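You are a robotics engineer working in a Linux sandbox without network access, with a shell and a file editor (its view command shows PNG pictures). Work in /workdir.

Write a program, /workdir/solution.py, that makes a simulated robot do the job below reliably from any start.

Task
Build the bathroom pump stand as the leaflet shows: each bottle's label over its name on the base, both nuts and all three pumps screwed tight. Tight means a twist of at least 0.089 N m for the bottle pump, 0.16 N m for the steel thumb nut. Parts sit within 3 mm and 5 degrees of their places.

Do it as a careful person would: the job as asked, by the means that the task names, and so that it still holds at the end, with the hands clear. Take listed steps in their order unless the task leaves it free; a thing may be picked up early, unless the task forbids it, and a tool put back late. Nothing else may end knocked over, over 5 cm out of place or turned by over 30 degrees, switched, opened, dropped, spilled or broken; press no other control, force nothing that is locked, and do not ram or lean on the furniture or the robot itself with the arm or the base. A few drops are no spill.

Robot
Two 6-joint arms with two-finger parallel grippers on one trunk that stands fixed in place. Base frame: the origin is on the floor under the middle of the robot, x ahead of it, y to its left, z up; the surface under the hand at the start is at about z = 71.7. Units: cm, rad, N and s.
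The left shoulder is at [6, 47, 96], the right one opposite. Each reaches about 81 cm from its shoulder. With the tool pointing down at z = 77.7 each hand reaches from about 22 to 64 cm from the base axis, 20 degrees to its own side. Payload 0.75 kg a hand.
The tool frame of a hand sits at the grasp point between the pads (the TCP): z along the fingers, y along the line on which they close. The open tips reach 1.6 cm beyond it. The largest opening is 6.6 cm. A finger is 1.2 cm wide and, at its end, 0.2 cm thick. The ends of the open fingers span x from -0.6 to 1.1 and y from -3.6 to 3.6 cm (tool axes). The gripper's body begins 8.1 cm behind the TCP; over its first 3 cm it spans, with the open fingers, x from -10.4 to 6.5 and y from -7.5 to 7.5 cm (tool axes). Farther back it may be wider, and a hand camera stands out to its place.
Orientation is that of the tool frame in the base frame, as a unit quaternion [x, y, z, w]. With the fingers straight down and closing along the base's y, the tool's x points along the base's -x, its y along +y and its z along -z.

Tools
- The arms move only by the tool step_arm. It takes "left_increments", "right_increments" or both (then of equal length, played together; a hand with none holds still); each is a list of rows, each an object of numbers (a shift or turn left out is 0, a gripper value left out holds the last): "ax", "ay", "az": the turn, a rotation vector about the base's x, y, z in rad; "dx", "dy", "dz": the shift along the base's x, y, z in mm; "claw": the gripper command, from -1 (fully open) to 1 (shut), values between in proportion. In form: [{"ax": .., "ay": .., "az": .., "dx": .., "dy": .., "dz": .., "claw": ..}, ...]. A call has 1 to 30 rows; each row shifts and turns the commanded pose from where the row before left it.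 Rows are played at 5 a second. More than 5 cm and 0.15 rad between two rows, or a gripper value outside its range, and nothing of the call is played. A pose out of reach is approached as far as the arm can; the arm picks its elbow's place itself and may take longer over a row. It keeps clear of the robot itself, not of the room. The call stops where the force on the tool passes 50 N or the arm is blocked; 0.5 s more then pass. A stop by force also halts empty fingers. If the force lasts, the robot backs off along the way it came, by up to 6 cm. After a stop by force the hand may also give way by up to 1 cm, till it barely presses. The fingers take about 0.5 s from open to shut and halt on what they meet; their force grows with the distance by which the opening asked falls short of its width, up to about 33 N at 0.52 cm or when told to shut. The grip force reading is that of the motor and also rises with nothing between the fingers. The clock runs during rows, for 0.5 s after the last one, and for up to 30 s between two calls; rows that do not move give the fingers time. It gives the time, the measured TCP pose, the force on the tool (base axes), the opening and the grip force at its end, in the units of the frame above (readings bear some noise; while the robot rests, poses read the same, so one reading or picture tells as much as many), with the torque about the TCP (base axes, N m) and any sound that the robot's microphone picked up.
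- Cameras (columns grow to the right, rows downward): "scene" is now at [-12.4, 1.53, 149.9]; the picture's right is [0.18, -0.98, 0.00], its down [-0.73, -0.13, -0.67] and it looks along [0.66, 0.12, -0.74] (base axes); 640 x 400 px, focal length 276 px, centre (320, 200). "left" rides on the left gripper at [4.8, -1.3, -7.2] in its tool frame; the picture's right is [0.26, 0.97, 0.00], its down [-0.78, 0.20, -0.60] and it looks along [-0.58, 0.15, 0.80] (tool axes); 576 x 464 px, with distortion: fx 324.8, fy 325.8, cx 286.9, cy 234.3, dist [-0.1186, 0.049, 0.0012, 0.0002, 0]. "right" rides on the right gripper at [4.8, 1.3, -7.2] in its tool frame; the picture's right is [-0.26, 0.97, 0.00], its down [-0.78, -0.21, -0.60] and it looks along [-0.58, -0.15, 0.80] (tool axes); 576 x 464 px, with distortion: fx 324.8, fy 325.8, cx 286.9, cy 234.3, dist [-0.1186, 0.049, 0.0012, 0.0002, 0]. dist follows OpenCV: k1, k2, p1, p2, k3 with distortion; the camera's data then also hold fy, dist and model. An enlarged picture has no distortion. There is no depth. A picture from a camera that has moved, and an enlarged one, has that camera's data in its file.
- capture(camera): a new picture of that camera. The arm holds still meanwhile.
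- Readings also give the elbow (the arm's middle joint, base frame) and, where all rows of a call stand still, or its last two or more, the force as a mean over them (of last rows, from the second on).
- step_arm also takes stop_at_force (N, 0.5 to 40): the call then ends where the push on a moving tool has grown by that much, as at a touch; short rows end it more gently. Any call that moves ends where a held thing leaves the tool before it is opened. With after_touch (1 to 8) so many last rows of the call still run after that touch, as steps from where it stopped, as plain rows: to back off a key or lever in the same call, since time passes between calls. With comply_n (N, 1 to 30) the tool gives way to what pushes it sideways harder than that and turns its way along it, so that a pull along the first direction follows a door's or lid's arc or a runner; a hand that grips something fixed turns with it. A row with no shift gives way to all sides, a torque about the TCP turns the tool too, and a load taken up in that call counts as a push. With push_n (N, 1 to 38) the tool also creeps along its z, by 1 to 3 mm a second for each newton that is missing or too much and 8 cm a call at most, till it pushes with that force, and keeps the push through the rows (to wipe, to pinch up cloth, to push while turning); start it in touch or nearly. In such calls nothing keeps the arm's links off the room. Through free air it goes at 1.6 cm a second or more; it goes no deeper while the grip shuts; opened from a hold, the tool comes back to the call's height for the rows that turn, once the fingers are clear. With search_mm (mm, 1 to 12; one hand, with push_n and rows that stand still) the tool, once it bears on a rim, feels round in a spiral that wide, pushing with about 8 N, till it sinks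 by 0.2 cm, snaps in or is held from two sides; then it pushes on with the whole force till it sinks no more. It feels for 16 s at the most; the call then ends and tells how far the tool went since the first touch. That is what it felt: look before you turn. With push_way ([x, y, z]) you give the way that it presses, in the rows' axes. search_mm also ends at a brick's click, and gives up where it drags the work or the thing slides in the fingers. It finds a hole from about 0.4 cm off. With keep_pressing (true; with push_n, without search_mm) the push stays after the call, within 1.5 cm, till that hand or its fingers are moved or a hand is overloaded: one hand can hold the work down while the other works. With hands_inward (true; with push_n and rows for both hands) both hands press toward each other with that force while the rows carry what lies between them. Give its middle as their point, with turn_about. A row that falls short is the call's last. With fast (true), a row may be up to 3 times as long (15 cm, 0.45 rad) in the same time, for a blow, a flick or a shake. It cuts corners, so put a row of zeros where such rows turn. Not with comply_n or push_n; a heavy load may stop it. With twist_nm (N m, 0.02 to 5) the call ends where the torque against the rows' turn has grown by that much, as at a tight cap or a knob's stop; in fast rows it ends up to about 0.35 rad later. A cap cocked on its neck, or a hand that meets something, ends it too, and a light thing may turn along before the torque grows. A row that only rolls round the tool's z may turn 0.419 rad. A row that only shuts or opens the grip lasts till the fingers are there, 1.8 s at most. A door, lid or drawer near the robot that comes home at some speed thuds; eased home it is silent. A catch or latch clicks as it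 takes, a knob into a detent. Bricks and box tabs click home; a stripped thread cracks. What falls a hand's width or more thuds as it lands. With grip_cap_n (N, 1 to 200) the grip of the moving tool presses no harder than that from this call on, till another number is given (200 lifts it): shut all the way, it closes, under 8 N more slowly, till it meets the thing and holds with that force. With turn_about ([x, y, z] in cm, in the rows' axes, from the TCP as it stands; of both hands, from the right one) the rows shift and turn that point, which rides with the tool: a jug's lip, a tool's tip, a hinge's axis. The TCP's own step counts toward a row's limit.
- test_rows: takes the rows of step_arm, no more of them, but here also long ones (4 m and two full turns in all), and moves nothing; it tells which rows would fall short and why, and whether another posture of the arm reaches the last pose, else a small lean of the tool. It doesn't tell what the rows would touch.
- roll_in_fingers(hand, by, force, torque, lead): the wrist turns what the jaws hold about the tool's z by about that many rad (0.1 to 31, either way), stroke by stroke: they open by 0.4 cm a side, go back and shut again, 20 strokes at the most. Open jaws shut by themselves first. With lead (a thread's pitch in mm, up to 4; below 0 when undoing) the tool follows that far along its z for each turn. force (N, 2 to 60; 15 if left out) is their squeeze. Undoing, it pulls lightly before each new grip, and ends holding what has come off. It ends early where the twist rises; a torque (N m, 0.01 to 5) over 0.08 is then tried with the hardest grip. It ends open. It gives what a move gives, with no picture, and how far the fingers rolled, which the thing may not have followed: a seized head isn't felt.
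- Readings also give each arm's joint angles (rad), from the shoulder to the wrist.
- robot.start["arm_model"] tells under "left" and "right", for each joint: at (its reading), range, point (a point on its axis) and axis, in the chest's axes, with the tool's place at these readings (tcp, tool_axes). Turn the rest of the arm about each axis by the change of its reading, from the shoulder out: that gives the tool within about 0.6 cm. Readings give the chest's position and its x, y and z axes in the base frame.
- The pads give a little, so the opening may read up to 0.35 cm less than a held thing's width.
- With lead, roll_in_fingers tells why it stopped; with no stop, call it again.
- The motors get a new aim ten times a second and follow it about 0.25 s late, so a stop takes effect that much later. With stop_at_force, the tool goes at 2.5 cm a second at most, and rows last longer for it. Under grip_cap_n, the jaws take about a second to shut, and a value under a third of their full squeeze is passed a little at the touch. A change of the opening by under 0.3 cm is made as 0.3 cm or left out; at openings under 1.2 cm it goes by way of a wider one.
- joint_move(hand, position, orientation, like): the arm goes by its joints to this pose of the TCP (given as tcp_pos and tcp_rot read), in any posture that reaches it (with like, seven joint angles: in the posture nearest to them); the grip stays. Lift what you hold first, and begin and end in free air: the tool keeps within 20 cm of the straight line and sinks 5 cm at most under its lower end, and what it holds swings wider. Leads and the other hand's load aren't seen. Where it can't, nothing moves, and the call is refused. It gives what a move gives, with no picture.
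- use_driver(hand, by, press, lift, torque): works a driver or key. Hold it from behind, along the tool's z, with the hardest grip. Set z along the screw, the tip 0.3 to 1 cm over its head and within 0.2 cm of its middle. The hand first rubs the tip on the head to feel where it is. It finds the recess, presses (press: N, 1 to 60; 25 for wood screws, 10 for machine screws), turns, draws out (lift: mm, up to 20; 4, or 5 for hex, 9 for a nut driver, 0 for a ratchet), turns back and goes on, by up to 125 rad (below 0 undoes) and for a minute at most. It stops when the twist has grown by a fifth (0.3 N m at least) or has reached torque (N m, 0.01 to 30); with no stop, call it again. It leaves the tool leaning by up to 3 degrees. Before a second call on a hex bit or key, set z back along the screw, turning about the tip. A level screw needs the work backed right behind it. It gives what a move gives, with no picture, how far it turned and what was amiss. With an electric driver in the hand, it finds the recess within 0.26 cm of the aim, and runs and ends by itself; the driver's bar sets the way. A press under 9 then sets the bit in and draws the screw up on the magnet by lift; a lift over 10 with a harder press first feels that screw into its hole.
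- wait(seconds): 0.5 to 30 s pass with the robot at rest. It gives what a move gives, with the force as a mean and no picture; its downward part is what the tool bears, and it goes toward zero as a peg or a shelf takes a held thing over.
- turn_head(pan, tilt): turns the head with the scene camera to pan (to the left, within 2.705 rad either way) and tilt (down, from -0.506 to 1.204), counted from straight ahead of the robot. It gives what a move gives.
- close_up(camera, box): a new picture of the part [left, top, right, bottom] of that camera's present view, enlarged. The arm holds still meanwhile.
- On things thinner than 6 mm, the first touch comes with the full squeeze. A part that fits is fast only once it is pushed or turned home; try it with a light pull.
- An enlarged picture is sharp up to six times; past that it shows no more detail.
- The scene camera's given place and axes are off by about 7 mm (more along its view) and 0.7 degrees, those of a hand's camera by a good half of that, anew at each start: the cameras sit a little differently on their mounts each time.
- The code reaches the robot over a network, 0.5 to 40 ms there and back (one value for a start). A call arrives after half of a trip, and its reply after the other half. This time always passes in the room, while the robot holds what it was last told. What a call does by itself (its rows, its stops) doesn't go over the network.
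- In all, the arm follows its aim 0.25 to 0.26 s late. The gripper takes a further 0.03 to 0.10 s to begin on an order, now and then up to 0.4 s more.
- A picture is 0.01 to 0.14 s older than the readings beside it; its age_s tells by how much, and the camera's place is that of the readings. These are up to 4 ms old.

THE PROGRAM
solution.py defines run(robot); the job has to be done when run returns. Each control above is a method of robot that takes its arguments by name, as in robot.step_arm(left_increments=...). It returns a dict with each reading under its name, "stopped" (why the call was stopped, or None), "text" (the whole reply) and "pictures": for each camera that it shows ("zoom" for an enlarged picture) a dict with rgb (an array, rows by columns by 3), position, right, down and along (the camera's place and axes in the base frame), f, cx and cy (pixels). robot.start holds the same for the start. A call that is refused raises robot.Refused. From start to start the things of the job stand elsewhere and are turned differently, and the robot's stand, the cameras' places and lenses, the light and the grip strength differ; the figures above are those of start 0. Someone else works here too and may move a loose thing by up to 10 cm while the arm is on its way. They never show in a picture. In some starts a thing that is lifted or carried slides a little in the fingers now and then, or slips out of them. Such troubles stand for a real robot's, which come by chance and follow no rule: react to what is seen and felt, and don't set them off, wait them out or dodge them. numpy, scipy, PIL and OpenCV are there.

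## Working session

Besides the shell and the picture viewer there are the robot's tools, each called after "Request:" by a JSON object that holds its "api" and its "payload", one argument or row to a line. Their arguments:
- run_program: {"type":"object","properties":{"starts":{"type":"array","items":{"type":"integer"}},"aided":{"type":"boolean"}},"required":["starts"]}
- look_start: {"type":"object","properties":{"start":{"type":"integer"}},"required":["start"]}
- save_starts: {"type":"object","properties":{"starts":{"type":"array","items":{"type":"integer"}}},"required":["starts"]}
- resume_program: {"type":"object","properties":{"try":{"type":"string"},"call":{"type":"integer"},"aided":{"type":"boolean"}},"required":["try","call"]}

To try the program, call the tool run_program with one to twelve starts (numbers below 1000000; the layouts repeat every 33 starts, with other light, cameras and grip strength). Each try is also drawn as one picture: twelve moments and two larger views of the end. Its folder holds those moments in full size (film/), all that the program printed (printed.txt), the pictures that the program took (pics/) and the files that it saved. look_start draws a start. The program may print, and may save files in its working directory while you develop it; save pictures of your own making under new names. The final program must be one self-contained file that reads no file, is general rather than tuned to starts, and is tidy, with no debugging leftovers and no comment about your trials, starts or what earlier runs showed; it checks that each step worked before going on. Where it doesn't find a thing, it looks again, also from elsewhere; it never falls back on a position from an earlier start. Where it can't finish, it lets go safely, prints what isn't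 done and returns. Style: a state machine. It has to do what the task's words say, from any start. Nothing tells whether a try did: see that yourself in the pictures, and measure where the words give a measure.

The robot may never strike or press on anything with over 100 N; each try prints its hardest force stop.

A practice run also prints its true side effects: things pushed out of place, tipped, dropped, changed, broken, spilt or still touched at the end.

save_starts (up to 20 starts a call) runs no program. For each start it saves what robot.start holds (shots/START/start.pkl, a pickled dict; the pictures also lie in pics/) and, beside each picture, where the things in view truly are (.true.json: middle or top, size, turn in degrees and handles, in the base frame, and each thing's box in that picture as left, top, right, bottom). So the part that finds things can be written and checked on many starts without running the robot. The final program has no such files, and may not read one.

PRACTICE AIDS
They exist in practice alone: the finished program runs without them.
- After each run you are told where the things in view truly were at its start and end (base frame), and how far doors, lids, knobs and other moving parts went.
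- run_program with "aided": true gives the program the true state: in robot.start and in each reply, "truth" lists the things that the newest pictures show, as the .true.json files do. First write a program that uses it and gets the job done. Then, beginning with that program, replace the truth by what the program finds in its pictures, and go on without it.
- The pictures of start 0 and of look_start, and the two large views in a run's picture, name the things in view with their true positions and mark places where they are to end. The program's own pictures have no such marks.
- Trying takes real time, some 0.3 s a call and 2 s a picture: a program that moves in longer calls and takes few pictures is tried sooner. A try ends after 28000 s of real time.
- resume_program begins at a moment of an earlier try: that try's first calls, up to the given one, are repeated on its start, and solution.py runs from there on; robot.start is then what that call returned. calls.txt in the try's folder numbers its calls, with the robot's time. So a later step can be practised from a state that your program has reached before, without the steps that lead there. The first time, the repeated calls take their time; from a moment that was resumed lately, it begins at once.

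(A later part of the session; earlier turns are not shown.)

```bash
cd /workdir && cat src/a_geometry.py src/b_parts.py src/c_view.py
```

```text
"""Builds the bathroom pump stand: three bottles, the collar plate, two nuts, three pumps.

Lengths are in cm, angles in rad; a pose is a 4 x 4 matrix in the robot's base frame.
"""
import functools
import itertools

import cv2
import numpy as np
from scipy.optimize import least_squares
from scipy.spatial import ConvexHull
from scipy.spatial.transform import Rotation

# ---------------------------------------------------------------------------------------------
# Geometry
# ---------------------------------------------------------------------------------------------

PI = np.pi
UP = np.array([0.0, 0.0, 1.0])
norm = np.linalg.norm
rad = np.radians


def pose(place=(0, 0, 0), axes=np.eye(3)):
    result = np.eye(4)
    result[:3, :3], result[:3, 3] = axes, place
    return result


def shift(x=0.0, y=0.0, z=0.0):
    return pose((x, y, z))


def turn_x(angle):
    c, s = np.cos(angle), np.sin(angle)
    return np.array([[1, 0, 0, 0], [0, c, -s, 0], [0, s, c, 0], [0, 0, 0, 1]])


def turn_y(angle):
    c, s = np.cos(angle), np.sin(angle)
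    return np.array([[c, 0, s, 0], [0, 1, 0, 0], [-s, 0, c, 0], [0, 0, 0, 1]])


def turn_z(angle):
    c, s = np.cos(angle), np.sin(angle)
    return np.array([[c, -s, 0, 0], [s, c, 0, 0], [0, 0, 1, 0], [0, 0, 0, 1]])


def inv(m):
    return pose(-m[:3, :3].T @ m[:3, 3], m[:3, :3].T)


def from_vector(v):
    """The pose of a shift and a rotation vector."""
    return pose(v[:3], cv2.Rodrigues(np.array(v[3:6], float))[0])


def to_vector(m):
    return np.r_[m[:3, 3], Rotation.from_matrix(m[:3, :3]).as_rotvec()]


def nudged(m, v):
    """The pose m shifted by v[:3] and turned by v[3:] about its own origin, in outer axes."""
    return pose(m[:3, 3] + v[:3], from_vector(v)[:3, :3] @ m[:3, :3])


def difference(a, b):
    """The nudge that takes pose b to pose a."""
    return to_vector(pose(a[:3, 3] - b[:3, 3], a[:3, :3] @ b[:3, :3].T))


def put(m, points):
    return np.asarray(points, float) @ m[:3, :3].T + m[:3, 3]


def unit(v):
    return v / (norm(v, axis=-1, keepdims=True) + 1e-12)


def wrap(angle, period=2 * PI):
    return (angle + period / 2) % period - period / 2


def heading(v):
    return np.arctan2(v[1], v[0])


def angle_between(a, b):
    return np.arccos(np.clip(unit(a) @ unit(b), -1, 1))


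def spaced(a, b, step):
    """Points from a to b, both included, no farther apart than step."""
    a, b = np.asarray(a, float), np.asarray(b, float)
    return np.linspace(a, b, int(np.ceil(norm(b - a) / step - 1e-9)) + 1)


def box_corners(low, high):
    return np.array(list(itertools.product(*zip(low, high))), float)


def disc_corners(x, y, z, radius, count=12):
    angle = np.arange(count) * 2 * PI / count
    return np.c_[x + radius * np.cos(angle), y + radius * np.sin(angle), np.full(count, z)]


class Solid:
    """A union of convex pieces, kept as their planes and as points along their edges."""

    def __init__(self, planes, starts, points):
        self.planes, self.starts, self.points = planes, starts, points
        self.low, self.high = points.min(0), points.max(0)

    @classmethod
    def around(cls, pieces, step=0.6):
        """The solid whose pieces are the hulls of these sets of corners."""
        planes, points = [], []
        for corners in pieces:
            hull = ConvexHull(corners)
            flat = hull.equations.round(5)
            planes.append(np.unique(flat, axis=0))
            for face, neighbours in enumerate(hull.neighbors):
                for k, other in enumerate(neighbours):
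                    if other > face and (flat[face] != flat[other]).any():
                        points.append(spaced(*hull.points[np.delete(hull.simplices[face], k)], step))
        points = np.vstack(points)
        _, keep = np.unique(np.round(points / (0.4 * step)), axis=0, return_index=True)
        points = np.vstack([points[keep], *pieces])
        starts = np.cumsum([0] + [len(p) for p in planes[:-1]])
        return cls(np.vstack(planes), starts, np.unique(points.round(3), axis=0))

    def at(self, m):
        return Solid(self.planes @ inv(m), self.starts, put(m, self.points))

    def distance(self, points):
        """A lower bound of each point's distance; below zero inside."""
        beyond = self.planes[:, :3] @ points.T + self.planes[:, 3:]
        return np.maximum.reduceat(beyond, self.starts).min(0)

    def gap(self, other, limit):
        """The room between two solids, or limit where there is more."""
        if (self.low > other.high + limit).any() or (other.low > self.high + limit).any():
            return limit
        least = limit
        for a, b in ((self, other), (other, self)):
            near = b.points[((b.points > a.low - limit) & (b.points < a.high + limit)).all(1)]
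            if len(near):
                least = min(least, a.distance(near).min())
        return least

    def hides(self, points, eye, shrink=0.04):
        """Tells for each point whether the solid lies between it and the eye."""
        start = self.planes[:, :3] @ points.T + self.planes[:, 3:] + shrink
        end = self.planes[:, :3] @ eye[:, None] + self.planes[:, 3:] + shrink
        falls = start > end
        crossing = start / np.where(falls, start - end, start - end - 1e-9)
        enter = np.maximum.reduceat(np.where(falls, crossing, 0), self.starts)
        leave = np.minimum.reduceat(np.where(falls, 1, crossing), self.starts)
        return (np.maximum(enter, 0) < np.minimum(leave, 1)).any(0)


class Shape:
    """A thing's form: convex pieces, and samples of the edges that it shows in pictures.

    A sample's tone is 1 where the thing is brighter than what lies beyond the edge, -1 where
    it is darker, and 0 where it may be either.
    """

    def __init__(self, step=0.6):
        self.pieces, self.rows, self.step = [], [], step

    def box(self, low, high):
        self.pieces.append(box_corners(low, high))

    def cylinder(self, x, y, low, high, radius, count=12):
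        self.pieces.append(np.vstack([disc_corners(x, y, z, radius, count) for z in (low, high)]))

    def line(self, a, b, outward, count, tone=0, radius=0.0):
        a, b = np.array(a, float), np.array(b, float)
        for t in 0.05 + 0.9 * (np.arange(count) + 0.5) / count:
            self.rows.append(np.r_[a + t * (b - a), unit(b - a), outward, radius, tone])

    def frame(self, x, y, z, half_x, half_y, count_x, count_y, tone=0):
        for s in (-1, 1):
            edge_x, edge_y = x + s * half_x, y + s * half_y
            self.line((x - half_x, edge_y, z), (x + half_x, edge_y, z), (0, s, 0), count_x, tone)
            self.line((edge_x, y - half_y, z), (edge_x, y + half_y, z), (s, 0, 0), count_y, tone)

    def ring(self, x, y, z, radius, count, tone=0):
        for u, v, _ in disc_corners(0, 0, 0, 1, count):
            self.rows.append(np.r_[x + radius * u, y + radius * v, z, -v, u, 0, u, v, 0, 0, tone])

    def rod(self, a, b, radius, count, tone=0):
        """The two outlines of a round rod, which depend on where it is seen from."""
        for s in (-1, 1):
            self.line(a, b, (0, 0, 0), count, tone, s * radius)

    def solid(self):
        return Solid.around(self.pieces, self.step)

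    def table(self):
        return np.array(self.rows)

    def edges(self, eye):
        """Place, direction, outward direction and tone of the samples that face this eye."""
        place, along, outward, radius, tone = np.split(self.table, (3, 6, 9, 10), axis=1)
        sight = eye - place
        sight -= along * (sight * along).sum(1, keepdims=True)
        sine = np.clip(radius / (norm(sight, axis=1, keepdims=True) + 1e-9), -1, 1)
        side = np.cross(along, unit(sight))
        place = place + radius * (unit(sight) * sine + side * np.sqrt(1 - sine ** 2))
        shown = ~self.solid.hides(place, eye)
        return place[shown], along[shown], (outward + side * np.sign(radius))[shown], tone[shown, 0]


# ---------------------------------------------------------------------------------------------
# The things' forms. Each stands on z = 0; the base's front and a bottle's label face -y.
# ---------------------------------------------------------------------------------------------

POCKET_PITCH, POCKET_FLOOR, POCKET_RIM = 6.25, 0.62, 2.65
POST_X, POST_TOP, STUD_TOP = 11.6, 12.0, 13.8


def base_shape(posts=True):
    shape = Shape()
    shape.box((-12.8, -3.35, 0), (12.8, 3.35, POCKET_FLOOR))
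    shape.frame(0, 0, POCKET_FLOOR, 12.79, 3.3, 30, 14, 1)
    for x in (-POST_X, POST_X):
        shape.cylinder(x, 0, POCKET_FLOOR, POST_TOP, 0.59, 8)
        shape.cylinder(x, 0, POST_TOP, STUD_TOP, 0.22, 6)
        if posts:
            shape.rod((x, 0, 1.6), (x, 0, POST_TOP), 0.59, 16)
            shape.rod((x, 0, POST_TOP), (x, 0, 13.6), 0.285, 4)
            shape.ring(x, 0, POST_TOP, 0.59, 24, 1)
            shape.ring(x, 0, STUD_TOP, 0.2, 12, 1)
    for x in (-POCKET_PITCH, 0, POCKET_PITCH):
        shape.frame(x, 0, POCKET_RIM, 2.715, 2.715, 8, 8, 1)
        shape.frame(x, 0, POCKET_RIM, 2.51, 2.51, 6, 6, -1)
        shape.frame(x, 0, POCKET_FLOOR, 2.39, 2.39, 4, 4, 1)
        if x:
            shape.frame(x, 1.675, POCKET_FLOOR + 0.03, 2.1, 0.705, 6, 3, -1)
        for s in (-2.54, 2.54):
            shape.box((x + s - 0.15, -2.69, POCKET_FLOOR), (x + s + 0.15, 2.69, POCKET_RIM - 0.1))
            shape.box((x - 2.69, s - 0.15, POCKET_FLOOR), (x + 2.69, s + 0.15, POCKET_RIM - 0.1))
    return shape


BASE, BASE_FOOT = base_shape(), base_shape(posts=False)


# ---------------------------------------------------------------------------------------------
# Pictures, and fitting shapes to them
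# ---------------------------------------------------------------------------------------------

def camera_pose(picture):
    u, _, v = np.linalg.svd(np.array([picture["right"], picture["down"], picture["along"]]).T)
    return pose(picture["position"], u @ v)


class View:
    """A picture without distortion, with the camera's pose and the solids that may hide things."""

    def __init__(self, picture, camera, screens=()):
        self.rgb, self.f = picture["rgb"], picture["f"]
        self.centre = np.array([picture["cx"], picture["cy"]]) - 0.5
        self.size = np.array(self.rgb.shape[1::-1])
        self.camera, self.screens = camera, list(screens)

    @property
    def eye(self):
        return self.camera[:3, 3]

    def smooth(self):
        return cv2.GaussianBlur(self.rgb.astype(np.float32), (0, 0), 0.8)

    def project(self, points):
        local = (points - self.eye) @ self.camera[:3, :3]
        return local[..., :2] / np.maximum(local[..., 2:], 1e-3) * self.f + self.centre

    def shows(self, points, others=(), border=3):
        """Tells for each point whether it is in the picture and not hidden."""
        pixels = self.project(points)
        shown = ((pixels > border) & (pixels < self.size - 1 - border)).all(1)
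        for solid in itertools.chain(self.screens, others):
            if not shown.any():
                break
            shown[shown] = ~solid.hides(points[shown], self.eye)
        return shown

    def sample(self, pixels, image=None):
        """The colours at a two-dimensional array of pixel places."""
        pixels = pixels.astype(np.float32)
        image = self.smooth if image is None else image
        return cv2.remap(image, pixels[..., 0], pixels[..., 1], cv2.INTER_LINEAR,
                         borderMode=cv2.BORDER_REPLICATE)

    def outline(self, shape, where, others=()):
        """Place, pixel, outward normal and tone of the edge samples that should be in view."""
        place, along, outward, tone = shape.edges(put(inv(where), self.eye))
        place, along, outward = put(where, place), along @ where[:3, :3].T, outward @ where[:3, :3].T
        pixels = self.project(place)
        tangent = (self.project(place + 0.01 * along) - pixels) / 0.01
        normal = unit(tangent[:, ::-1] * (1, -1))
        lean = ((self.project(place + 0.01 * outward) - pixels) * normal).sum(1)
        normal *= np.where(lean < 0, -1, 1)[:, None]
        keep = norm(tangent, axis=1) > 0.2 * self.f / norm(place - self.eye, axis=1)
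        keep[keep] = self.shows(place[keep], others)
        return place[keep], pixels[keep], normal[keep], tone[keep]

    def find_edges(self, pixels, normal, tone, reach):
        """Looks along each normal for the best edge; gives its offset and its strength, 0 to 1."""
        offsets = np.arange(-reach - 1, reach + 1.01, 0.5)
        line = pixels[:, None] + offsets[:, None] * normal[:, None]
        aside = 1.5 * (normal[:, ::-1] * (1, -1))[:, None]
        profile = (self.sample(line - aside) + self.sample(line) + self.sample(line + aside)) / 3
        rise = profile[:, 2:] - profile[:, :-2]
        step = norm(rise, axis=2) * (rise.sum(2) * tone[:, None] <= 0)
        inner, offsets = step[:, 1:-1], offsets[2:-2]
        peaks = np.where((inner >= step[:, 2:]) & (inner > step[:, :-2]), inner, 0)
        best = (peaks / (peaks + 15) * np.exp(-0.5 * (offsets / (0.6 * reach)) ** 2)).argmax(1)
        rows = np.arange(len(pixels))
        before, top, after = (step[rows, best + k] for k in range(3))
        fine = 0.25 * (before - after) / np.minimum(before - 2 * top + after, -1e-6)
        strength = peaks[rows, best]
        return np.where(strength > 0, offsets[best] + fine, 0), strength / (strength + 10)


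class Fit:
    """A shape's pose fitted to the edges in some views.

    spread tells how far the pose may be off (a nudge); reaches are the search widths in pixels.
    quality is the share of the expected edge samples that were found, count their number.
    """

    def __init__(self, shape, guess, views, spread, reaches=(10, 6, 4, 3, 2, 2), others=(), start=None):
        prior = np.diag(1 / np.square(spread))
        self.pose = guess if start is None else start
        self.quality, self.count, self.information = 0.0, 0, np.zeros((6, 6))
        for reach in reaches:
            found = [m for m in (self._measure(shape, v, reach, others) for v in views) if m]
            if not found:
                self.quality, self.count = 0.0, 0
                return
            slope, offset, strength = (np.concatenate(column) for column in zip(*found))
            pull = prior @ difference(guess, self.pose)
            change = np.zeros(6)
            for _ in range(6):
                weight = strength / (1 + ((offset - slope @ change) / (0.3 * reach)) ** 2) ** 2
                self.information = slope.T @ (slope * weight[:, None])
                change = np.linalg.solve(self.information + prior, slope.T @ (weight * offset) + pull)
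            self.pose = nudged(self.pose, change)
            hits = (np.abs(offset - slope @ change) < reaches[-1] / 2) & (strength > 0.3)
            self.quality, self.count = hits.mean(), len(hits)

    def _measure(self, shape, view, reach, others):
        place, pixels, normal, tone = view.outline(shape, self.pose, others)
        if not len(place):
            return None
        depth = (place - view.eye) @ view.camera[:3, 2]
        inward = -((pixels - view.centre) * normal).sum(1)
        gradient = np.c_[view.f * normal, inward] @ view.camera[:3, :3].T / depth[:, None]
        slope = np.c_[gradient, np.cross(place - self.pose[:3, 3], gradient)]
        return (slope, *view.find_edges(pixels, normal, tone, reach))
```

```bash
cd /workdir && cat src/d_arm.py
```

```text
# ---------------------------------------------------------------------------------------------
# The arms
# ---------------------------------------------------------------------------------------------

UPPER_ARM, FOREARM, HAND_LENGTH = np.array([5.955, 0.0, 30.0]), 30.0, 19.976
JOINT_LOW = np.array([-1.6, -1.3, 0.42, -2.8, 0.25, -2.9])
JOINT_HIGH = np.array([1.9, 1.12, 2.8, 2.8, 2.08, 2.9])
SAG = np.array([0.0, 0.009, 0.012, 0.04, 0.04, 0.0])
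FRICTION = np.array([0.004, 0.009, 0.005, 0.002, 0.0, 0.004])
FLEX = rad([0.0, 0.08, 0.33, 1.0, 0.6, 0.0])
# An arm's errors: its joints' offsets, its camera's place, its mounting, and how much it flexes.
ERROR_SPREAD = np.r_[0.02, 0.012, 0.012, 0.05, 0.05, 0.05, 0.3, 0.3, 0.6, 0.005, 0.005, 0.005,
                     0.4, 0.4, 0.3, 0.005, 0.005, 0.3]
FULL_OPENING = 6.6


def weight_on_joints(q):
    """How strongly the arm's own weight turns each joint."""
    pitch = q[1] + q[2]
    s, c = np.sin(pitch), np.cos(pitch)
    elbow = s + 0.2 * (s * np.cos(q[4]) + c * np.cos(q[3]) * np.sin(q[4]))
    return np.array([0, 1.35 * np.sin(q[1] + 0.196) + elbow, elbow, -0.2 * s * np.sin(q[3]) * np.sin(q[4]),
                     0.2 * (c * np.sin(q[4]) + s * np.cos(q[3]) * np.cos(q[4])), 0])


class Kinematics:
    """One arm's geometry, and the errors between its readings and where it truly is."""

    def __init__(self, side, start):
        self.side, self.sign = side, -1 if side == "left" else 1
        self.shoulder = np.round(start["chest position"], 1) + (6, -47 * self.sign, 0)
        self.mount = inv(self.tool_reading(start)) @ camera_pose(start["pictures"][side])
        self.set_errors(np.zeros(len(ERROR_SPREAD)))

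    def set_errors(self, errors):
        self.errors = errors
        self.root = pose(self.shoulder) @ from_vector(np.r_[errors[12:17], 0])
        self.camera_mount = self.mount @ from_vector(errors[6:12])

    def tool_reading(self, reply):
        axes = Rotation.from_quat(reply[self.side + "_tcp_rot"]).as_matrix()
        return pose(reply[self.side + "_tcp_pos"], axes)

    def frames(self, q, root=None):
        """The poses of shoulder, elbow, wrist and tool."""
        upper = (self.root if root is None else root) @ turn_z(self.sign * q[0]) @ turn_y(q[1])
        elbow = upper @ pose(UPPER_ARM) @ turn_y(q[2])
        wrist = elbow @ shift(z=FOREARM) @ turn_z(self.sign * q[3]) @ turn_y(q[4])
        return upper, elbow, wrist, wrist @ turn_z(self.sign * q[5]) @ shift(z=HAND_LENGTH)

    def forward(self, q):
        return self.frames(q)[3]

    def nominal(self, reading):
        """The tool's pose as the robot itself reckons it."""
        return self.frames(reading, pose(self.shoulder))[3]

    def jacobian(self, q):
        """The tool's nudge for a turn of each joint."""
        upper, elbow, wrist, tool = self.frames(q)
        axes = np.array([self.sign * UP, upper[:3, 1], elbow[:3, 1], self.sign * elbow[:3, 2], wrist[:3, 1],
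                         self.sign * wrist[:3, 2]])
        places = np.array([m[:3, 3] for m in (upper, upper, elbow, wrist, wrist, wrist)])
        return np.c_[np.cross(axes, tool[:3, 3] - places), axes].T

    def joint_reading(self, reply):
        """The joint angles that agree best with all readings of a reply."""
        q = np.delete(reply[self.side + "_joint angles"], 2)
        trust = np.array([0.05, 0.05, 0.05, 0.6, 0.6, 0.6])
        slope = trust[:, None] * self.jacobian(q)
        gap = trust * difference(self.tool_reading(reply), self.nominal(q))
        return q + np.linalg.solve(slope.T @ slope + np.eye(6), slope.T @ gap)

    def inverse(self, tool):
        """The joint angles for a tool pose, elbow up and wrist bent forward; None if too far."""
        tool = inv(self.root) @ tool
        x, y, z = tool[:3, 3] - HAND_LENGTH * tool[:3, 2]
        length, bend = norm(UPPER_ARM), np.arctan2(UPPER_ARM[0], UPPER_ARM[2])
        cosine = (x * x + y * y + z * z - length ** 2 - FOREARM ** 2) / (2 * length * FOREARM)
        if abs(cosine) > 1:
            return None
        elbow, waist = np.arccos(cosine), np.arctan2(y, x)
        lean = np.arctan2(np.hypot(x, y), z) - np.arctan2(FOREARM * np.sin(elbow), length + FOREARM * cosine)
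        w = (turn_z(waist) @ turn_y(lean + elbow)).T @ tool
        return np.array([self.sign * waist, lean - bend, elbow + bend, self.sign * np.arctan2(w[1, 2], w[0, 2]),
                         np.arccos(np.clip(w[2, 2], -1, 1)), self.sign * np.arctan2(w[2, 1], -w[2, 0])])

    def offsets(self, reading):
        return self.errors[:6] + FLEX * (1 + self.errors[17]) * weight_on_joints(reading)

    def true_joints(self, reading):
        return reading + self.offsets(reading)

    def reading_for(self, q):
        return q - self.offsets(q - self.errors[:6])

    def camera(self, q):
        return self.forward(q) @ self.camera_mount

    def allows(self, q):
        reading = q - self.errors[:6]
        return (reading > JOINT_LOW).all() and (reading < JOINT_HIGH).all()

    def solve(self, tool):
        """The true joint angles for a tool pose within the joints' ranges, or None."""
        q = self.inverse(tool)
        return q if q is not None and self.allows(q) else None


class Bumped(Exception):
    """A move was cut short."""


class Arm(Kinematics):
    """Moves one arm along joint paths, making up for its sag and friction."""

    def __init__(self, rig, side):
        super().__init__(side, rig.reply)
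        self.rig, self.claw = rig, -1.0
        self.forget_command()

    @property
    def reading(self):
        return self.joint_reading(self.rig.reply)

    @property
    def q(self):
        return self.true_joints(self.reading)

    @property
    def tool(self):
        return self.forward(self.q)

    @property
    def opening(self):
        return self.rig.reply[self.side + "_gripper_width"]

    def forget_command(self):
        """Takes the command from the readings, after the robot has set it by itself."""
        self.goal, self.slack, self.bias = self.reading, np.zeros(6), np.zeros(6)
        self.aim = self.goal - SAG * weight_on_joints(self.goal)

    def take_stock(self):
        """With nothing touching the hand, learns how far the joints rest from their goal."""
        self.bias = self.bias + self.goal - self.reading
        self.goal = self.reading

    def rows(self, path, fast=False):
        rows, (longest, widest) = [], (14.0, 0.43) if fast else (4.7, 0.14)
        for q in path:
            goal = self.reading_for(q)
            step = goal - self.goal
            self.slack = np.where(np.abs(step) > 2e-4, np.sign(step) * FRICTION, self.slack)
            aim = goal - SAG * weight_on_joints(goal) + self.slack + self.bias
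            change = difference(self.nominal(aim), self.nominal(self.aim))
            count = int(max(norm(change[:3]) / longest, norm(change[3:]) / widest)) + 1
            tools = [self.nominal(a) for a in np.linspace(self.aim, aim, count + 1)]
            for before, after in zip(tools, tools[1:]):
                numbers = difference(after, before) * (10, 10, 10, 1, 1, 1)
                rows.append(dict(zip(("dx", "dy", "dz", "ax", "ay", "az"), numbers.tolist())))
            self.goal, self.aim = goal, aim
        return rows

    def play(self, rows, **options):
        for first in range(0, len(rows), 30):
            reply = self.rig.call("step_arm", **{self.side + "_increments": rows[first:first + 30]}, **options)
            if reply["stopped"] or "out of reach" in reply["text"]:
                self.forget_command()
                raise Bumped(reply["stopped"] or "out of reach")

    def follow(self, path, free=True, fast=False, rest=1):
        """Runs through a list of true joint angles; free tells that nothing touches the hand."""
        options = {"fast": True} if fast else {}
        self.play(self.rows(path, fast) + [{"dx": 0.0}] * rest, **options)
        if free:
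            self.take_stock()

    def sweep(self, a, b, length=4.0, angle=0.13):
        """Joint angles from a (left out) to b, so close that the tool moves little between them."""
        tools = [self.forward(q) for q in np.linspace(a, b, 5)]
        changes = np.array([difference(m, n) for m, n in zip(tools, tools[1:])])
        count = int(4 * max(norm(changes[:, :3], axis=1).max() / length, norm(changes[:, 3:], axis=1).max() / angle))
        return list(np.linspace(a, b, count + 2)[1:])

    def line(self, a, b, length=1.0):
        """Joint angles that take the tool straight from pose a (left out) to b; None if it can't."""
        change = difference(b, a)
        count = int(max(norm(change[:3]) / length, norm(change[3:]) / 0.1)) + 1
        path = [self.solve(nudged(a, change * k / count)) for k in range(1, count + 1)]
        if any(q is None for q in path) or np.abs(np.diff([self.inverse(a)] + path, axis=0)).max() > 0.6:
            return None
        return path

    def set_opening(self, width, **options):
        self.claw = float(np.clip(1 - 2 * width / FULL_OPENING, -1, 1))
        self.play([{"claw": self.claw}], **options)


class Rig:
    """The robot, its last readings and its two arms."""

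    def __init__(self, robot):
        self.robot, self.reply = robot, robot.start
        self.arms = [Arm(self, "left"), Arm(self, "right")]

    def call(self, name, **arguments):
        reply = getattr(self.robot, name)(**arguments)
        if "left_tcp_pos" in reply:
            self.reply = reply
        return reply


class Calibration:
    """Finds the errors of both arms, and the base's pose, from hand-camera sights of the base."""

    BASE_SPREAD = np.array([1.5, 1.5, 1.5, 0.03])
    SIGHT_FLOOR = np.diag(np.square([0.03, 0.03, 0.03, 0.0015, 0.0015, 0.0015]))

    def __init__(self, arms, base):
        self.arms, self.first_base, self.base = list(arms), base, base
        self.sights, self.state = [], np.zeros(4 + 2 * len(ERROR_SPREAD))

    def sight(self, arm, reading, view, fit):
        """A fit as the base's pose in the camera, with the matrix that weighs its error."""
        axes = np.kron(np.eye(2), fit.pose[:3, :3])
        covariance = 4 * np.linalg.inv(axes.T @ fit.information @ axes + 0.1 * np.eye(6)) + self.SIGHT_FLOOR
        weight = np.linalg.cholesky(np.linalg.inv(covariance)).T
        return arm, reading, inv(view.camera) @ fit.pose, weight

    def _adopt(self, state):
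        x, y, z, yaw = state[:4] * self.BASE_SPREAD
        self.state, self.base = state, nudged(self.first_base, np.array([x, y, z, 0, 0, yaw]))
        for arm, errors in zip(self.arms, state[4:].reshape(2, -1)):
            arm.set_errors(errors * ERROR_SPREAD)

    def misfits(self):
        return np.array([weight @ to_vector(inv(arm.camera(arm.true_joints(reading)) @ seen) @ self.base)
                         for arm, reading, seen, weight in self.sights])

    def update(self):
        def residuals(state):
            self._adopt(state)
            misfits = self.misfits()
            return np.r_[(misfits / (1 + (misfits ** 2).sum(1, keepdims=True) / 16) ** 0.4).ravel(), state]

        self._adopt(least_squares(residuals, self.state, method="lm", xtol=1e-4, ftol=1e-4).x)
```

```bash
cd /workdir && cat dev/lib.py dev/rec.py dev/x0.py dev/x2.py dev/t_cal.py dev/v0.py dev/m_parts.py tools/build.py tools/lay.py tools/mont.py
```

```text
import glob,pickle,sys,os,time,json
for _f in sorted(glob.glob('/workdir/src/*.py')): exec(compile(open(_f).read(),_f,'exec'))
np.set_printoptions(precision=3,suppress=True,linewidth=220)
def draw(v,shape,M,im=None,s=1,col=(255,0,255),others=()):
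    if im is None: im=cv2.resize(v.rgb[...,::-1].copy(),None,fx=s,fy=s,interpolation=cv2.INTER_CUBIC)
    P,u,n,t=v.outline(shape,M,others)
    for a,b in zip(u,n):
        t=np.array([b[1],-b[0]])*1.5
        cv2.line(im,tuple(np.round(((a-t+.5)*s-.5)*16).astype(int)),tuple(np.round(((a+t+.5)*s-.5)*16).astype(int)),col,1,cv2.LINE_AA,4)
    return im
def dots(v,P,im=None,s=1,col=(255,0,255)):
    if im is None: im=cv2.resize(v.rgb[...,::-1].copy(),None,fx=s,fy=s,interpolation=cv2.INTER_CUBIC)
    for a in v.project(P):
        if abs(a).max()<5000: cv2.circle(im,tuple(np.round(((a+.5)*s-.5)*16).astype(int)),12,col,-1,cv2.LINE_AA,4)
    return im
def tile(ims,cols):
    h=max(i.shape[0] for i in ims);w=max(i.shape[1] for i in ims);rows=(len(ims)+cols-1)//cols
    O=np.zeros((h*rows,w*cols,3),np.uint8)
    for k,i in enumerate(ims): O[k//cols*h:k//cols*h+i.shape[0],k%cols*w:k%cols*w+i.shape[1]]=i
    return O
def gam(im,g=.5): return (255*(im/255.)**g).astype(np.uint8)
def truth_pose(t):
    return pose(t['centre'])@turn_z(rad(t['yaw']))


import pickle as _pk, time as _time, base64 as _b64, zlib as _zl
np.set_printoptions(precision=3,suppress=True,linewidth=200)
class Rec:
    def __init__(s,robot):
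        s.r=robot; s.log=[('start',{},robot.start)]; s.last=robot.start; s.Refused=robot.Refused; s.start=robot.start
    def __getattr__(s,name):
        if name.startswith('_'): raise AttributeError(name)
        def f(**kw):
            r=getattr(s.r,name)(**kw)
            s.log.append((name,kw,r))
            if 'left_tcp_pos' in r: s.last=r
            else: r['reading']={k:v for k,v in s.last.items() if k not in('pictures','text')}
            return r
        return f
    def save(s):
        _pk.dump(s.log,open('log.pkl','wb'))
def unblob(b): return _pk.loads(_zl.decompress(_b64.b64decode(b)))
DOWN=turn_y(PI)
def ori(yaw,tilt=0,az=0):
    "tool down, yawed, then leaning by tilt so that the fingers point toward azimuth az (deg)"
    return turn_z(rad(az))@turn_y(-rad(tilt))@turn_z(rad(yaw-az))@DOWN
def goto(A,M,**kw):
    q=A.solve(M)
    if q is None: print('no ik',A.side,M[:3,3]);return False
    A.follow(A.sweep(A.q,q),**kw);return True
def lookpose(A,target,R,dist,px=(0,-.33)):
    C=R@A.camera_mount;d=C[:3,:3]@unit(np.array([px[0],px[1],1]))
    return pose(np.array(target)-d*dist-C[:3,3])@R
def zoom(rig,side,box=(127,0,449,260),**tag):
    r=rig.call('close_up',camera=side,box=[float(b) for b in box]);r.update(tag);return r
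def scene_zoom(rig,cam,P,half,**tag):
    pc=rig.robot.start['pictures']['scene'];v=View(pc,cam);u=v.project(np.array(P,float));h=half*pc['f']/norm(P-v.eye)
    return zoom(rig,'scene',np.clip((u[0]-1.6*h,u[1]-h,u[0]+1.6*h,u[1]+h),0,[640,400]*2),**tag)
PARK=np.array([-.6,-.6,2.05,0,1.7,0])
def setup(robot):
    R=Rec(robot);rig=Rig(R);cal,B,sc=unblob(CAL)
    for A in rig.arms: A.mount=cal[A.side][1];A.set_errors(cal[A.side][0])
    return R,rig,B,camera_pose(robot.start['pictures']['scene'])@sc
def raw(A,aims,rest=0):
    rows=[]
    for a in aims:
        n=difference(A.nominal(a),A.nominal(A.aim))*(10,10,10,1,1,1);A.aim=a
        rows.append(dict(zip(("dx","dy","dz","ax","ay","az"),n.tolist())))
    A.play(rows+[{'dx':0.}]*rest)
def run(robot):
    R=Rec(robot);rig=Rig(R);Lf,Rt=rig.arms;rng=np.random.default_rng(0);out={}
    try:
        goto(Rt,shift(30,-40,104)@ori(0))
        goto(Lf,shift(34,12,104)@ori(30));goto(Lf,shift(34,12,98)@ori(30))
        S=[];step=np.array([1,2,1.7,1,.7,1.3])*1e-3
        for d in [0]*4+[1]*22+[0]*3+[-1]*26+[0]*3:
            raw(Lf,[Lf.aim+d*step]);S.append(np.r_[Lf.aim,Lf.reading])
        out['stair']=np.array(S)
        for name,amp,per,n in(('d1',2,4,16),('d2',3,4,28),('d3',2,6,28),('d4',3,2,16)):
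            S=[];c=Lf.aim.copy()
            for k in range(8):
                c=c+rng.normal(0,.003,6)
                t=np.arange(1,n+1);w=np.cos(2*PI*t/per)*(amp+(.3-amp)*t/n)
                raw(Lf,[c+FRICTION*x for x in w]+[c]);S.append(np.r_[Lf.aim,Lf.reading])
            out[name]=np.array(S)
        _pk.dump(out,open('out.pkl','wb'))
    finally:
        R.save()
exec(open('/workdir/dev/lib.py').read())
def zooms(run,K):
    L=pickle.load(open(run+'/log.pkl','rb'));V=[]
    for i,(n,kw,r) in enumerate(L):
        if n=='close_up':
            pc=r['pictures']['zoom'];v=View(pc,camera_pose(pc));v.cam=kw['camera'];v.i=i;v.nominal=v.camera;v.rd=r['reading']
            if v.cam!='scene': v.q=K[v.cam].joint_reading(v.rd)
            V.append(v)
    return L,V
def calib(s,n=22):
    run=f'runs/006_start{s}';out,B,st=pickle.load(open(run+'/cal.pkl','rb'));K={a:Kinematics(a,st) for a in('left','right')}
    L,V=zooms(run,K);V=V[1:];C=Calibration(K.values(),B);F=[]
    for v,o in zip(V,out):
        M=v.camera@o['M'];f=Fit(BASE,M,[v],[1,1,1,.1,.1,.1],(3,2,2));F.append(f)
    for side in K:
        C.sights+=[C.sight(K[v.cam],v.q,v,f) for v,f in zip(V,F) if v.cam==side][:n]
    t=time.time();C.update();t=time.time()-t
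    return K,C,V,F,B,t
if __name__=='__main__':
  for s in(0,9,13):
    K,C,V,F,B,t=calib(s);print(s,'time',t)
    print(' base',difference(C.base,B),'misfit rms',np.sqrt((C.misfits()**2).mean()))
    for k in K.values(): print(' ',k.side,'off',np.degrees(k.errors[:6]),'eye',k.errors[6:9],np.degrees(k.errors[9:12]),'root',k.errors[12:15],np.degrees(k.errors[15:17]),k.errors[17].round(2))
    K2,C2,*_=calib(s,7)
    for side in K:
        E=[]
        for x in(-11.6,0,11.6):
            for yaw in(0,1.5,3,4.5):
                M=B@shift(x,0,14)@turn_z(yaw)@turn_y(PI);q=K[side].solve(M)
                if q is None: continue
                r=K[side].reading_for(q);E.append(difference(inv(C2.base)@K2[side].forward(K2[side].true_joints(r)),inv(C.base)@M))
        if E: print('  7 views vs 22',side,np.abs(E).max(0))
    if s==0:
        sc=C.base@inv(F[0].pose)@V[0].camera
        pickle.dump(({a:(k.errors,k.mount) for a,k in K.items()},C.base,inv(V[0].camera)@sc),open('dev/cal0.pkl','wb'))
__name__='x';exec(open('/workdir/dev/t_cal.py').read())
def views0(run='runs/010_start0'):
    L=pickle.load(open(run+'/log.pkl','rb'));st=L[0][2];cal,B,sc=pickle.load(open('dev/cal0.pkl','rb'));K={a:Kinematics(a,st) for a in cal}
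    for a in K: K[a].mount=cal[a][1];K[a].set_errors(cal[a][0])
    L,V=zooms(run,K)
    for v in V:
        v.what=L[v.i][2].get('what');v.camera=v.camera@sc if v.cam=='scene' else K[v.cam].camera(K[v.cam].true_joints(v.q))
        v.qs={a:K[a].true_joints(K[a].joint_reading(v.rd)) for a in K}
    return K,B,V,L
def shapefit(make,g0,pairs,x0,spread,gs=.3,reaches=(14,10,6,4,3,2,2)):
    """make(g,k)->shape for view k; pairs(x)->list of (view,pose)"""
    names=list(g0);n=len(names);y=np.r_[list(g0.values()),x0];y0=y.copy();sig=np.r_[np.ones(n)*gs,spread]
    def samples(y):
        out=[];g=dict(zip(names,y[:n]));cache={}
        for k,(v,M,key) in enumerate(pairs(y[n:])):
            if key not in cache: cache[key]=make(g,key)
            out.append((v,M,cache[key]))
        return out
    def places(sh,eye):
        place,along,outward,radius,tone=np.split(sh.table,(3,6,9,10),axis=1)
        sight=eye-place;sight=sight-along*(sight*along).sum(1,keepdims=True);sine=np.clip(radius/(norm(sight,axis=1,keepdims=True)+1e-9),-1,1)
        return place+radius*(unit(sight)*sine+np.cross(along,unit(sight))*np.sqrt(1-sine**2))
    for L in reaches:
        obs=[]
        for v,M,sh in samples(y):
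            P,u,nn,t=v.outline(sh,M)
            if not len(P): obs.append((np.zeros(0,int),u,nn,np.zeros(0)));continue
            A=put(M,places(sh,put(inv(M),v.eye)));idx=norm(A[None]-P[:,None],axis=2).argmin(1)
            off,st=v.find_edges(u,nn,t,L);obs.append((idx,u+off[:,None]*nn,nn,st))
        def res(y): return np.concatenate([((v.project(put(M,places(sh,put(inv(M),v.eye))[i]))-q)*nn).sum(1) for (v,M,sh),(i,q,nn,w) in zip(samples(y),obs)])
        r=res(y);w0=np.concatenate([o[3] for o in obs]);J=np.array([(res(y+1e-4*e)-r)/1e-4 for e in np.eye(len(y))]).T;d=np.zeros(len(y))
        for it in range(6):
            e=r+J@d;w=w0/(1+(e/(.3*L))**2)**2;Hh=J.T@(J*w[:,None])+np.diag(sig**-2.);d=-np.linalg.solve(Hh,J.T@(w*r)+(y-y0)/sig**2)
        y=y+d
    print({k:round(float(a),2) for k,a in zip(names,y)},'inl',np.mean((abs(e)<1)&(w0>.3)).round(2),'x',y[n:][:12])
    return samples(y)
def undist(pc):
    Km=np.array([[pc['f'],0,pc['cx']-.5],[0,pc['fy'],pc['cy']-.5],[0,0,1]]);K2=Km.copy();K2[1,1]=pc['f']
    return dict(pc,rgb=cv2.undistort(pc['rgb'],Km,pc['dist'],None,K2))
def show(S,cols,s=1,out='v/a.png',g=.7,crop=None):
    ims=[]
    for v,M,sh in S:
        im=draw(v,sh,M,gam(cv2.resize(v.rgb[...,::-1].copy(),None,fx=s,fy=s,interpolation=cv2.INTER_CUBIC if s>1 else cv2.INTER_AREA),g),s)
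        if crop:
            u=v.outline(sh,M)[1]*s
            if not len(u): continue
            lo=np.maximum(u.min(0)-crop,0).astype(int);hi=(u.max(0)+crop).astype(int);im=im[lo[1]:hi[1],lo[0]:hi[0]]
        ims.append(im)
    cv2.imwrite(out,tile(ims,cols))
exec(open('/workdir/dev/v0.py').read())
K,B,V,L=views0();z=B[2,3];off=B[:3,3]-[29.8,7.2,71.7]
def P(x,y,h,yaw): return pose(np.array([x,y,71.7+h])+off)@turn_z(rad(yaw))
def per_view(M,W): return (lambda x:[(v,nudged(nudged(M,x[:6]),np.r_[x[6+3*k:9+3*k],0,0,0]),0) for k,v in enumerate(W)]),np.zeros(6+3*len(W))
def go(what,make,g0,M,sp,cols,s,crop,out,**kw):
    W=[v for v in V if v.what==what];f,x0=per_view(M,W);S=shapefit(make,g0,f,x0,np.r_[sp,[.04]*(3*len(W))],**kw);show(S,cols,s,out,crop=crop);return S
def bottle(g,k):
    sh=Shape();h=g['h'];r=g['r'];hb=g['hb'];hn=g['hn'];c=h-r
    sh.pieces.append(np.vstack([disc_corners(a*c,b*c,zz,r,8) for a in(-1,1) for b in(-1,1) for zz in(0,hb)]+[disc_corners(0,0,hn,1.1)]));sh.cylinder(0,0,hb,g['top'],g['rn'])
    for a in(-1,1):
        for b in(-1,1): sh.rod((a*c,b*c,.5),(a*c,b*c,hb-.2),r,14)
        sh.line((-c,a*c,hb-r*.7),(c,a*c,hb-r*.7),(0,0,0),8,0,r);sh.line((-c,a*c,hb-r*.7),(c,a*c,hb-r*.7),(0,0,0),8,0,-r)
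        sh.rod((a*c,-c,hb-r*.7),(a*c,c,hb-r*.7),r,8)
    sh.frame(0,0,g['z0'],h-.03,h-.03,6,6)
    sh.rod((0,0,hn),(0,0,g['top']),g['rn'],5);sh.ring(0,0,g['top'],g['rn'],24,1);sh.ring(0,0,g['top'],g['ri'],24,-1);sh.ring(0,0,hn,g['rn']+.01,20)
    for a,b,o in(((-1,0),(1,0),(0,0,-1)),((-1,1),(1,1),(0,0,1)),((-1,0),(-1,1),(-1,0,0)),((1,0),(1,1),(1,0,0))):
        sh.line(*[(p[0]*g['lw'],-h-.01,g['l1'] if p[1] else g['l0']) for p in(a,b)],o,6)
    return sh
def plate(g,k):
    sh=Shape();sh.box((-g['hx'],-g['hy'],0),(g['hx'],g['hy'],.5));sh.frame(0,0,.5,g['hx'],g['hy'],30,8);sh.frame(0,0,g['z0'],g['hx'],g['hy'],30,8)
    for x in(-1,0,1): sh.ring(x*g['p'],0,.5,g['R'],24)
    for x in(-1,1): sh.ring(x*g['px'],0,.5,g['r'],12,-1)
    return sh
def pump(g,k):
    sh=Shape();tip=-9.9
    for z0,z1,r,n,t in((g['tip'],g['zc'],g['rt'],20,1),(g['zh'],0,g['rh'],6,1),(0,g['hc'],g['rc'],5,-1),(g['hc'],g['z1'],g['rs'],4,-1),(g['z1'],g['top'],g['rd'],4,-1)):
        sh.cylinder(0,0,z0,z1,r);sh.rod((0,0,z0),(0,0,z1),r,n,t)
    sh.ring(0,0,0,g['rc'],24,-1);sh.ring(0,0,g['hc'],g['rc'],24,-1);sh.ring(0,0,g['z1'],g['rd'],16,-1);sh.ring(0,0,g['top'],g['rd'],16,-1);sh.ring(0,0,g['tip'],g['rt'],8,1);sh.ring(0,0,g['zh'],g['rh'],10,1)
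    sh.box((-g['sw'],-g['sl'],g['s0']),(g['sw'],0,g['s1']))
    for a in(-1,1):
        for zz,o in((g['s0'],-1),(g['s1'],1)): sh.line((a*g['sw'],-g['sl'],zz),(a*g['sw'],-1.1,zz),(a,0,o),5,-1)
        sh.line((a*g['sw'],-g['sl'],g['s0']),(a*g['sw'],-g['sl'],g['s1']),(a,-1,0),2,-1)
    return sh
def nut(g,k):
    sh=Shape();sh.cylinder(0,0,g['z0'],g['top'],g['rb'],24);sh.ring(0,0,g['top'],g['r'],32,1);sh.ring(0,0,g['top'],g['ri'],16,-1);sh.ring(0,0,g['z0'],g['rb'],32);sh.rod((0,0,g['z0']),(0,0,1.3),g['rb'],4)
    return sh
if 'b' in sys.argv[1]: go('bottle',bottle,dict(h=2.3,r=.3,hb=10.7,hn=11.7,top=13.4,rn=1.15,ri=.88,z0=.1,lw=1.8,l0=3,l1=8.5),P(28.3,34.5,0,-80),[.3,.3,.01,1e-3,1e-3,.05],7,1,15,'v/b.png')
if 'l' in sys.argv[1]: go('plate',plate,dict(hx=12.8,hy=2.4,z0=0,p=6.25,R=1.3,px=11.6,r=.42),P(45.9,11.8,1.55,-69),[.3,.3,.3,1e-3,1e-3,.05],4,1,15,'v/c.png')
if 'n' in sys.argv[1]: go('nut',nut,dict(z0=.4,top=1.4,rb=1.2,r=1.15,ri=.33),P(30.1,-32.4,0,0),[.3,.3,.01,1e-3,1e-3,.001],6,.8,40,'v/e.png',reaches=(30,20,10,6,4,3))
if 'p' in sys.argv[1]:
    W=[v for v in V if v.what=='pump'];g0=dict(tip=-9.9,zc=-2.6,zh=-2.3,rt=.25,rh=.6,hc=1.7,rc=1.5,z1=3,rs=.45,top=4.3,rd=1,sw=.35,sl=2.9,s0=3.4,s1=4.1)
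    best=None
    for yaw in range(0,360,5):
        for roll in(PI/2,-PI/2):
            M=P(35,-13.7,1.45,yaw)@turn_y(PI/2)@turn_z(roll+PI/2)@shift(0,.7,2.8)
            if M[1,2]<.5 or M[0,2]<0.3: continue
            f=Fit(pump(g0,0),M,W,[.5,.5,.3,.1,.1,.1],(16,10,6,4,3))
            if best is None or f.quality>best.quality: best=f
    print(best.quality,best.pose,z)
    go('pump',pump,g0,best.pose,[.3,.3,.3,.05,.05,.05],4,1,15,'v/d.png',reaches=(8,6,4,3,2,2))
# usage: build.py [extra files...] [name=pickle ...] [-upto X]
import sys,glob,base64,zlib
src=sorted(glob.glob('/workdir/src/*.py'));args=sys.argv[1:]
if '-upto' in args:
    i=args.index('-upto');src=[f for f in src if f.split('/')[-1][0]<=args[i+1]];del args[i:i+2]
out=''.join(open(f).read() for f in src)
for a in args:
    if '=' in a:
        n,f=a.split('=');out+=f'\n{n}={base64.b64encode(zlib.compress(open(f,"rb").read()))!r}\n'
    else: out+=open(a).read()
open('/workdir/solution.py','w').write(out);compile(out,'solution.py','exec');print(len(out.splitlines()),'lines')
import json,glob,sys
for s in range(int(sys.argv[1]),int(sys.argv[2])):
    th={}
    for c in ('scene','left','right'):
        for t in json.load(open(f'shots/{s}/pics/000_{c}.true.json'))['things']:
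            th[(t['name'],tuple(t['centre']))]=t
    print('start',s)
    ab={'pump stand base':'base','square shampoo bottle':'sh','square conditioner bottle':'co','square body wash bottle':'bw','collar plate':'pl','bottle pump':'pu','steel thumb nut':'nut','wooden pump holder':'hold','wooden plate rest':'rest','pump stand leaflet':'leaf'}
    print('  '+'; '.join(f"{ab.get(t['name'],t['name'])} {t['centre'][0]:.0f},{t['centre'][1]:.0f},{t['centre'][2]} y{t['yaw']:.0f}"+(f" T{t['tilt']}" if t['tilt'] else '') for t in th.values() if t['name']!='wooden plate rest'))
    if s<3: print('   ',set((ab[t['name']],tuple(t['size'])) for t in th.values()))
import sys
from PIL import Image, ImageDraw
def mont(files,out,cols=2,scale=1.0):
    ims=[Image.open(f).convert('RGB') for f in files]
    ims=[i.resize((int(i.width*scale),int(i.height*scale)),Image.LANCZOS) for i in ims]
    w=max(i.width for i in ims);h=max(i.height for i in ims)
    rows=(len(ims)+cols-1)//cols
    M=Image.new('RGB',(w*cols,h*rows))
    for k,i in enumerate(ims):
        M.paste(i,((k%cols)*w,(k//cols)*h))
        ImageDraw.Draw(M).text(((k%cols)*w+3,(k//cols)*h+3),'/'.join(files[k].split('/')[-3:]),fill=(255,0,255))
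    M.save(out)
if __name__=='__main__':
    mont(sys.argv[4:],sys.argv[1],int(sys.argv[2]),float(sys.argv[3]))
```

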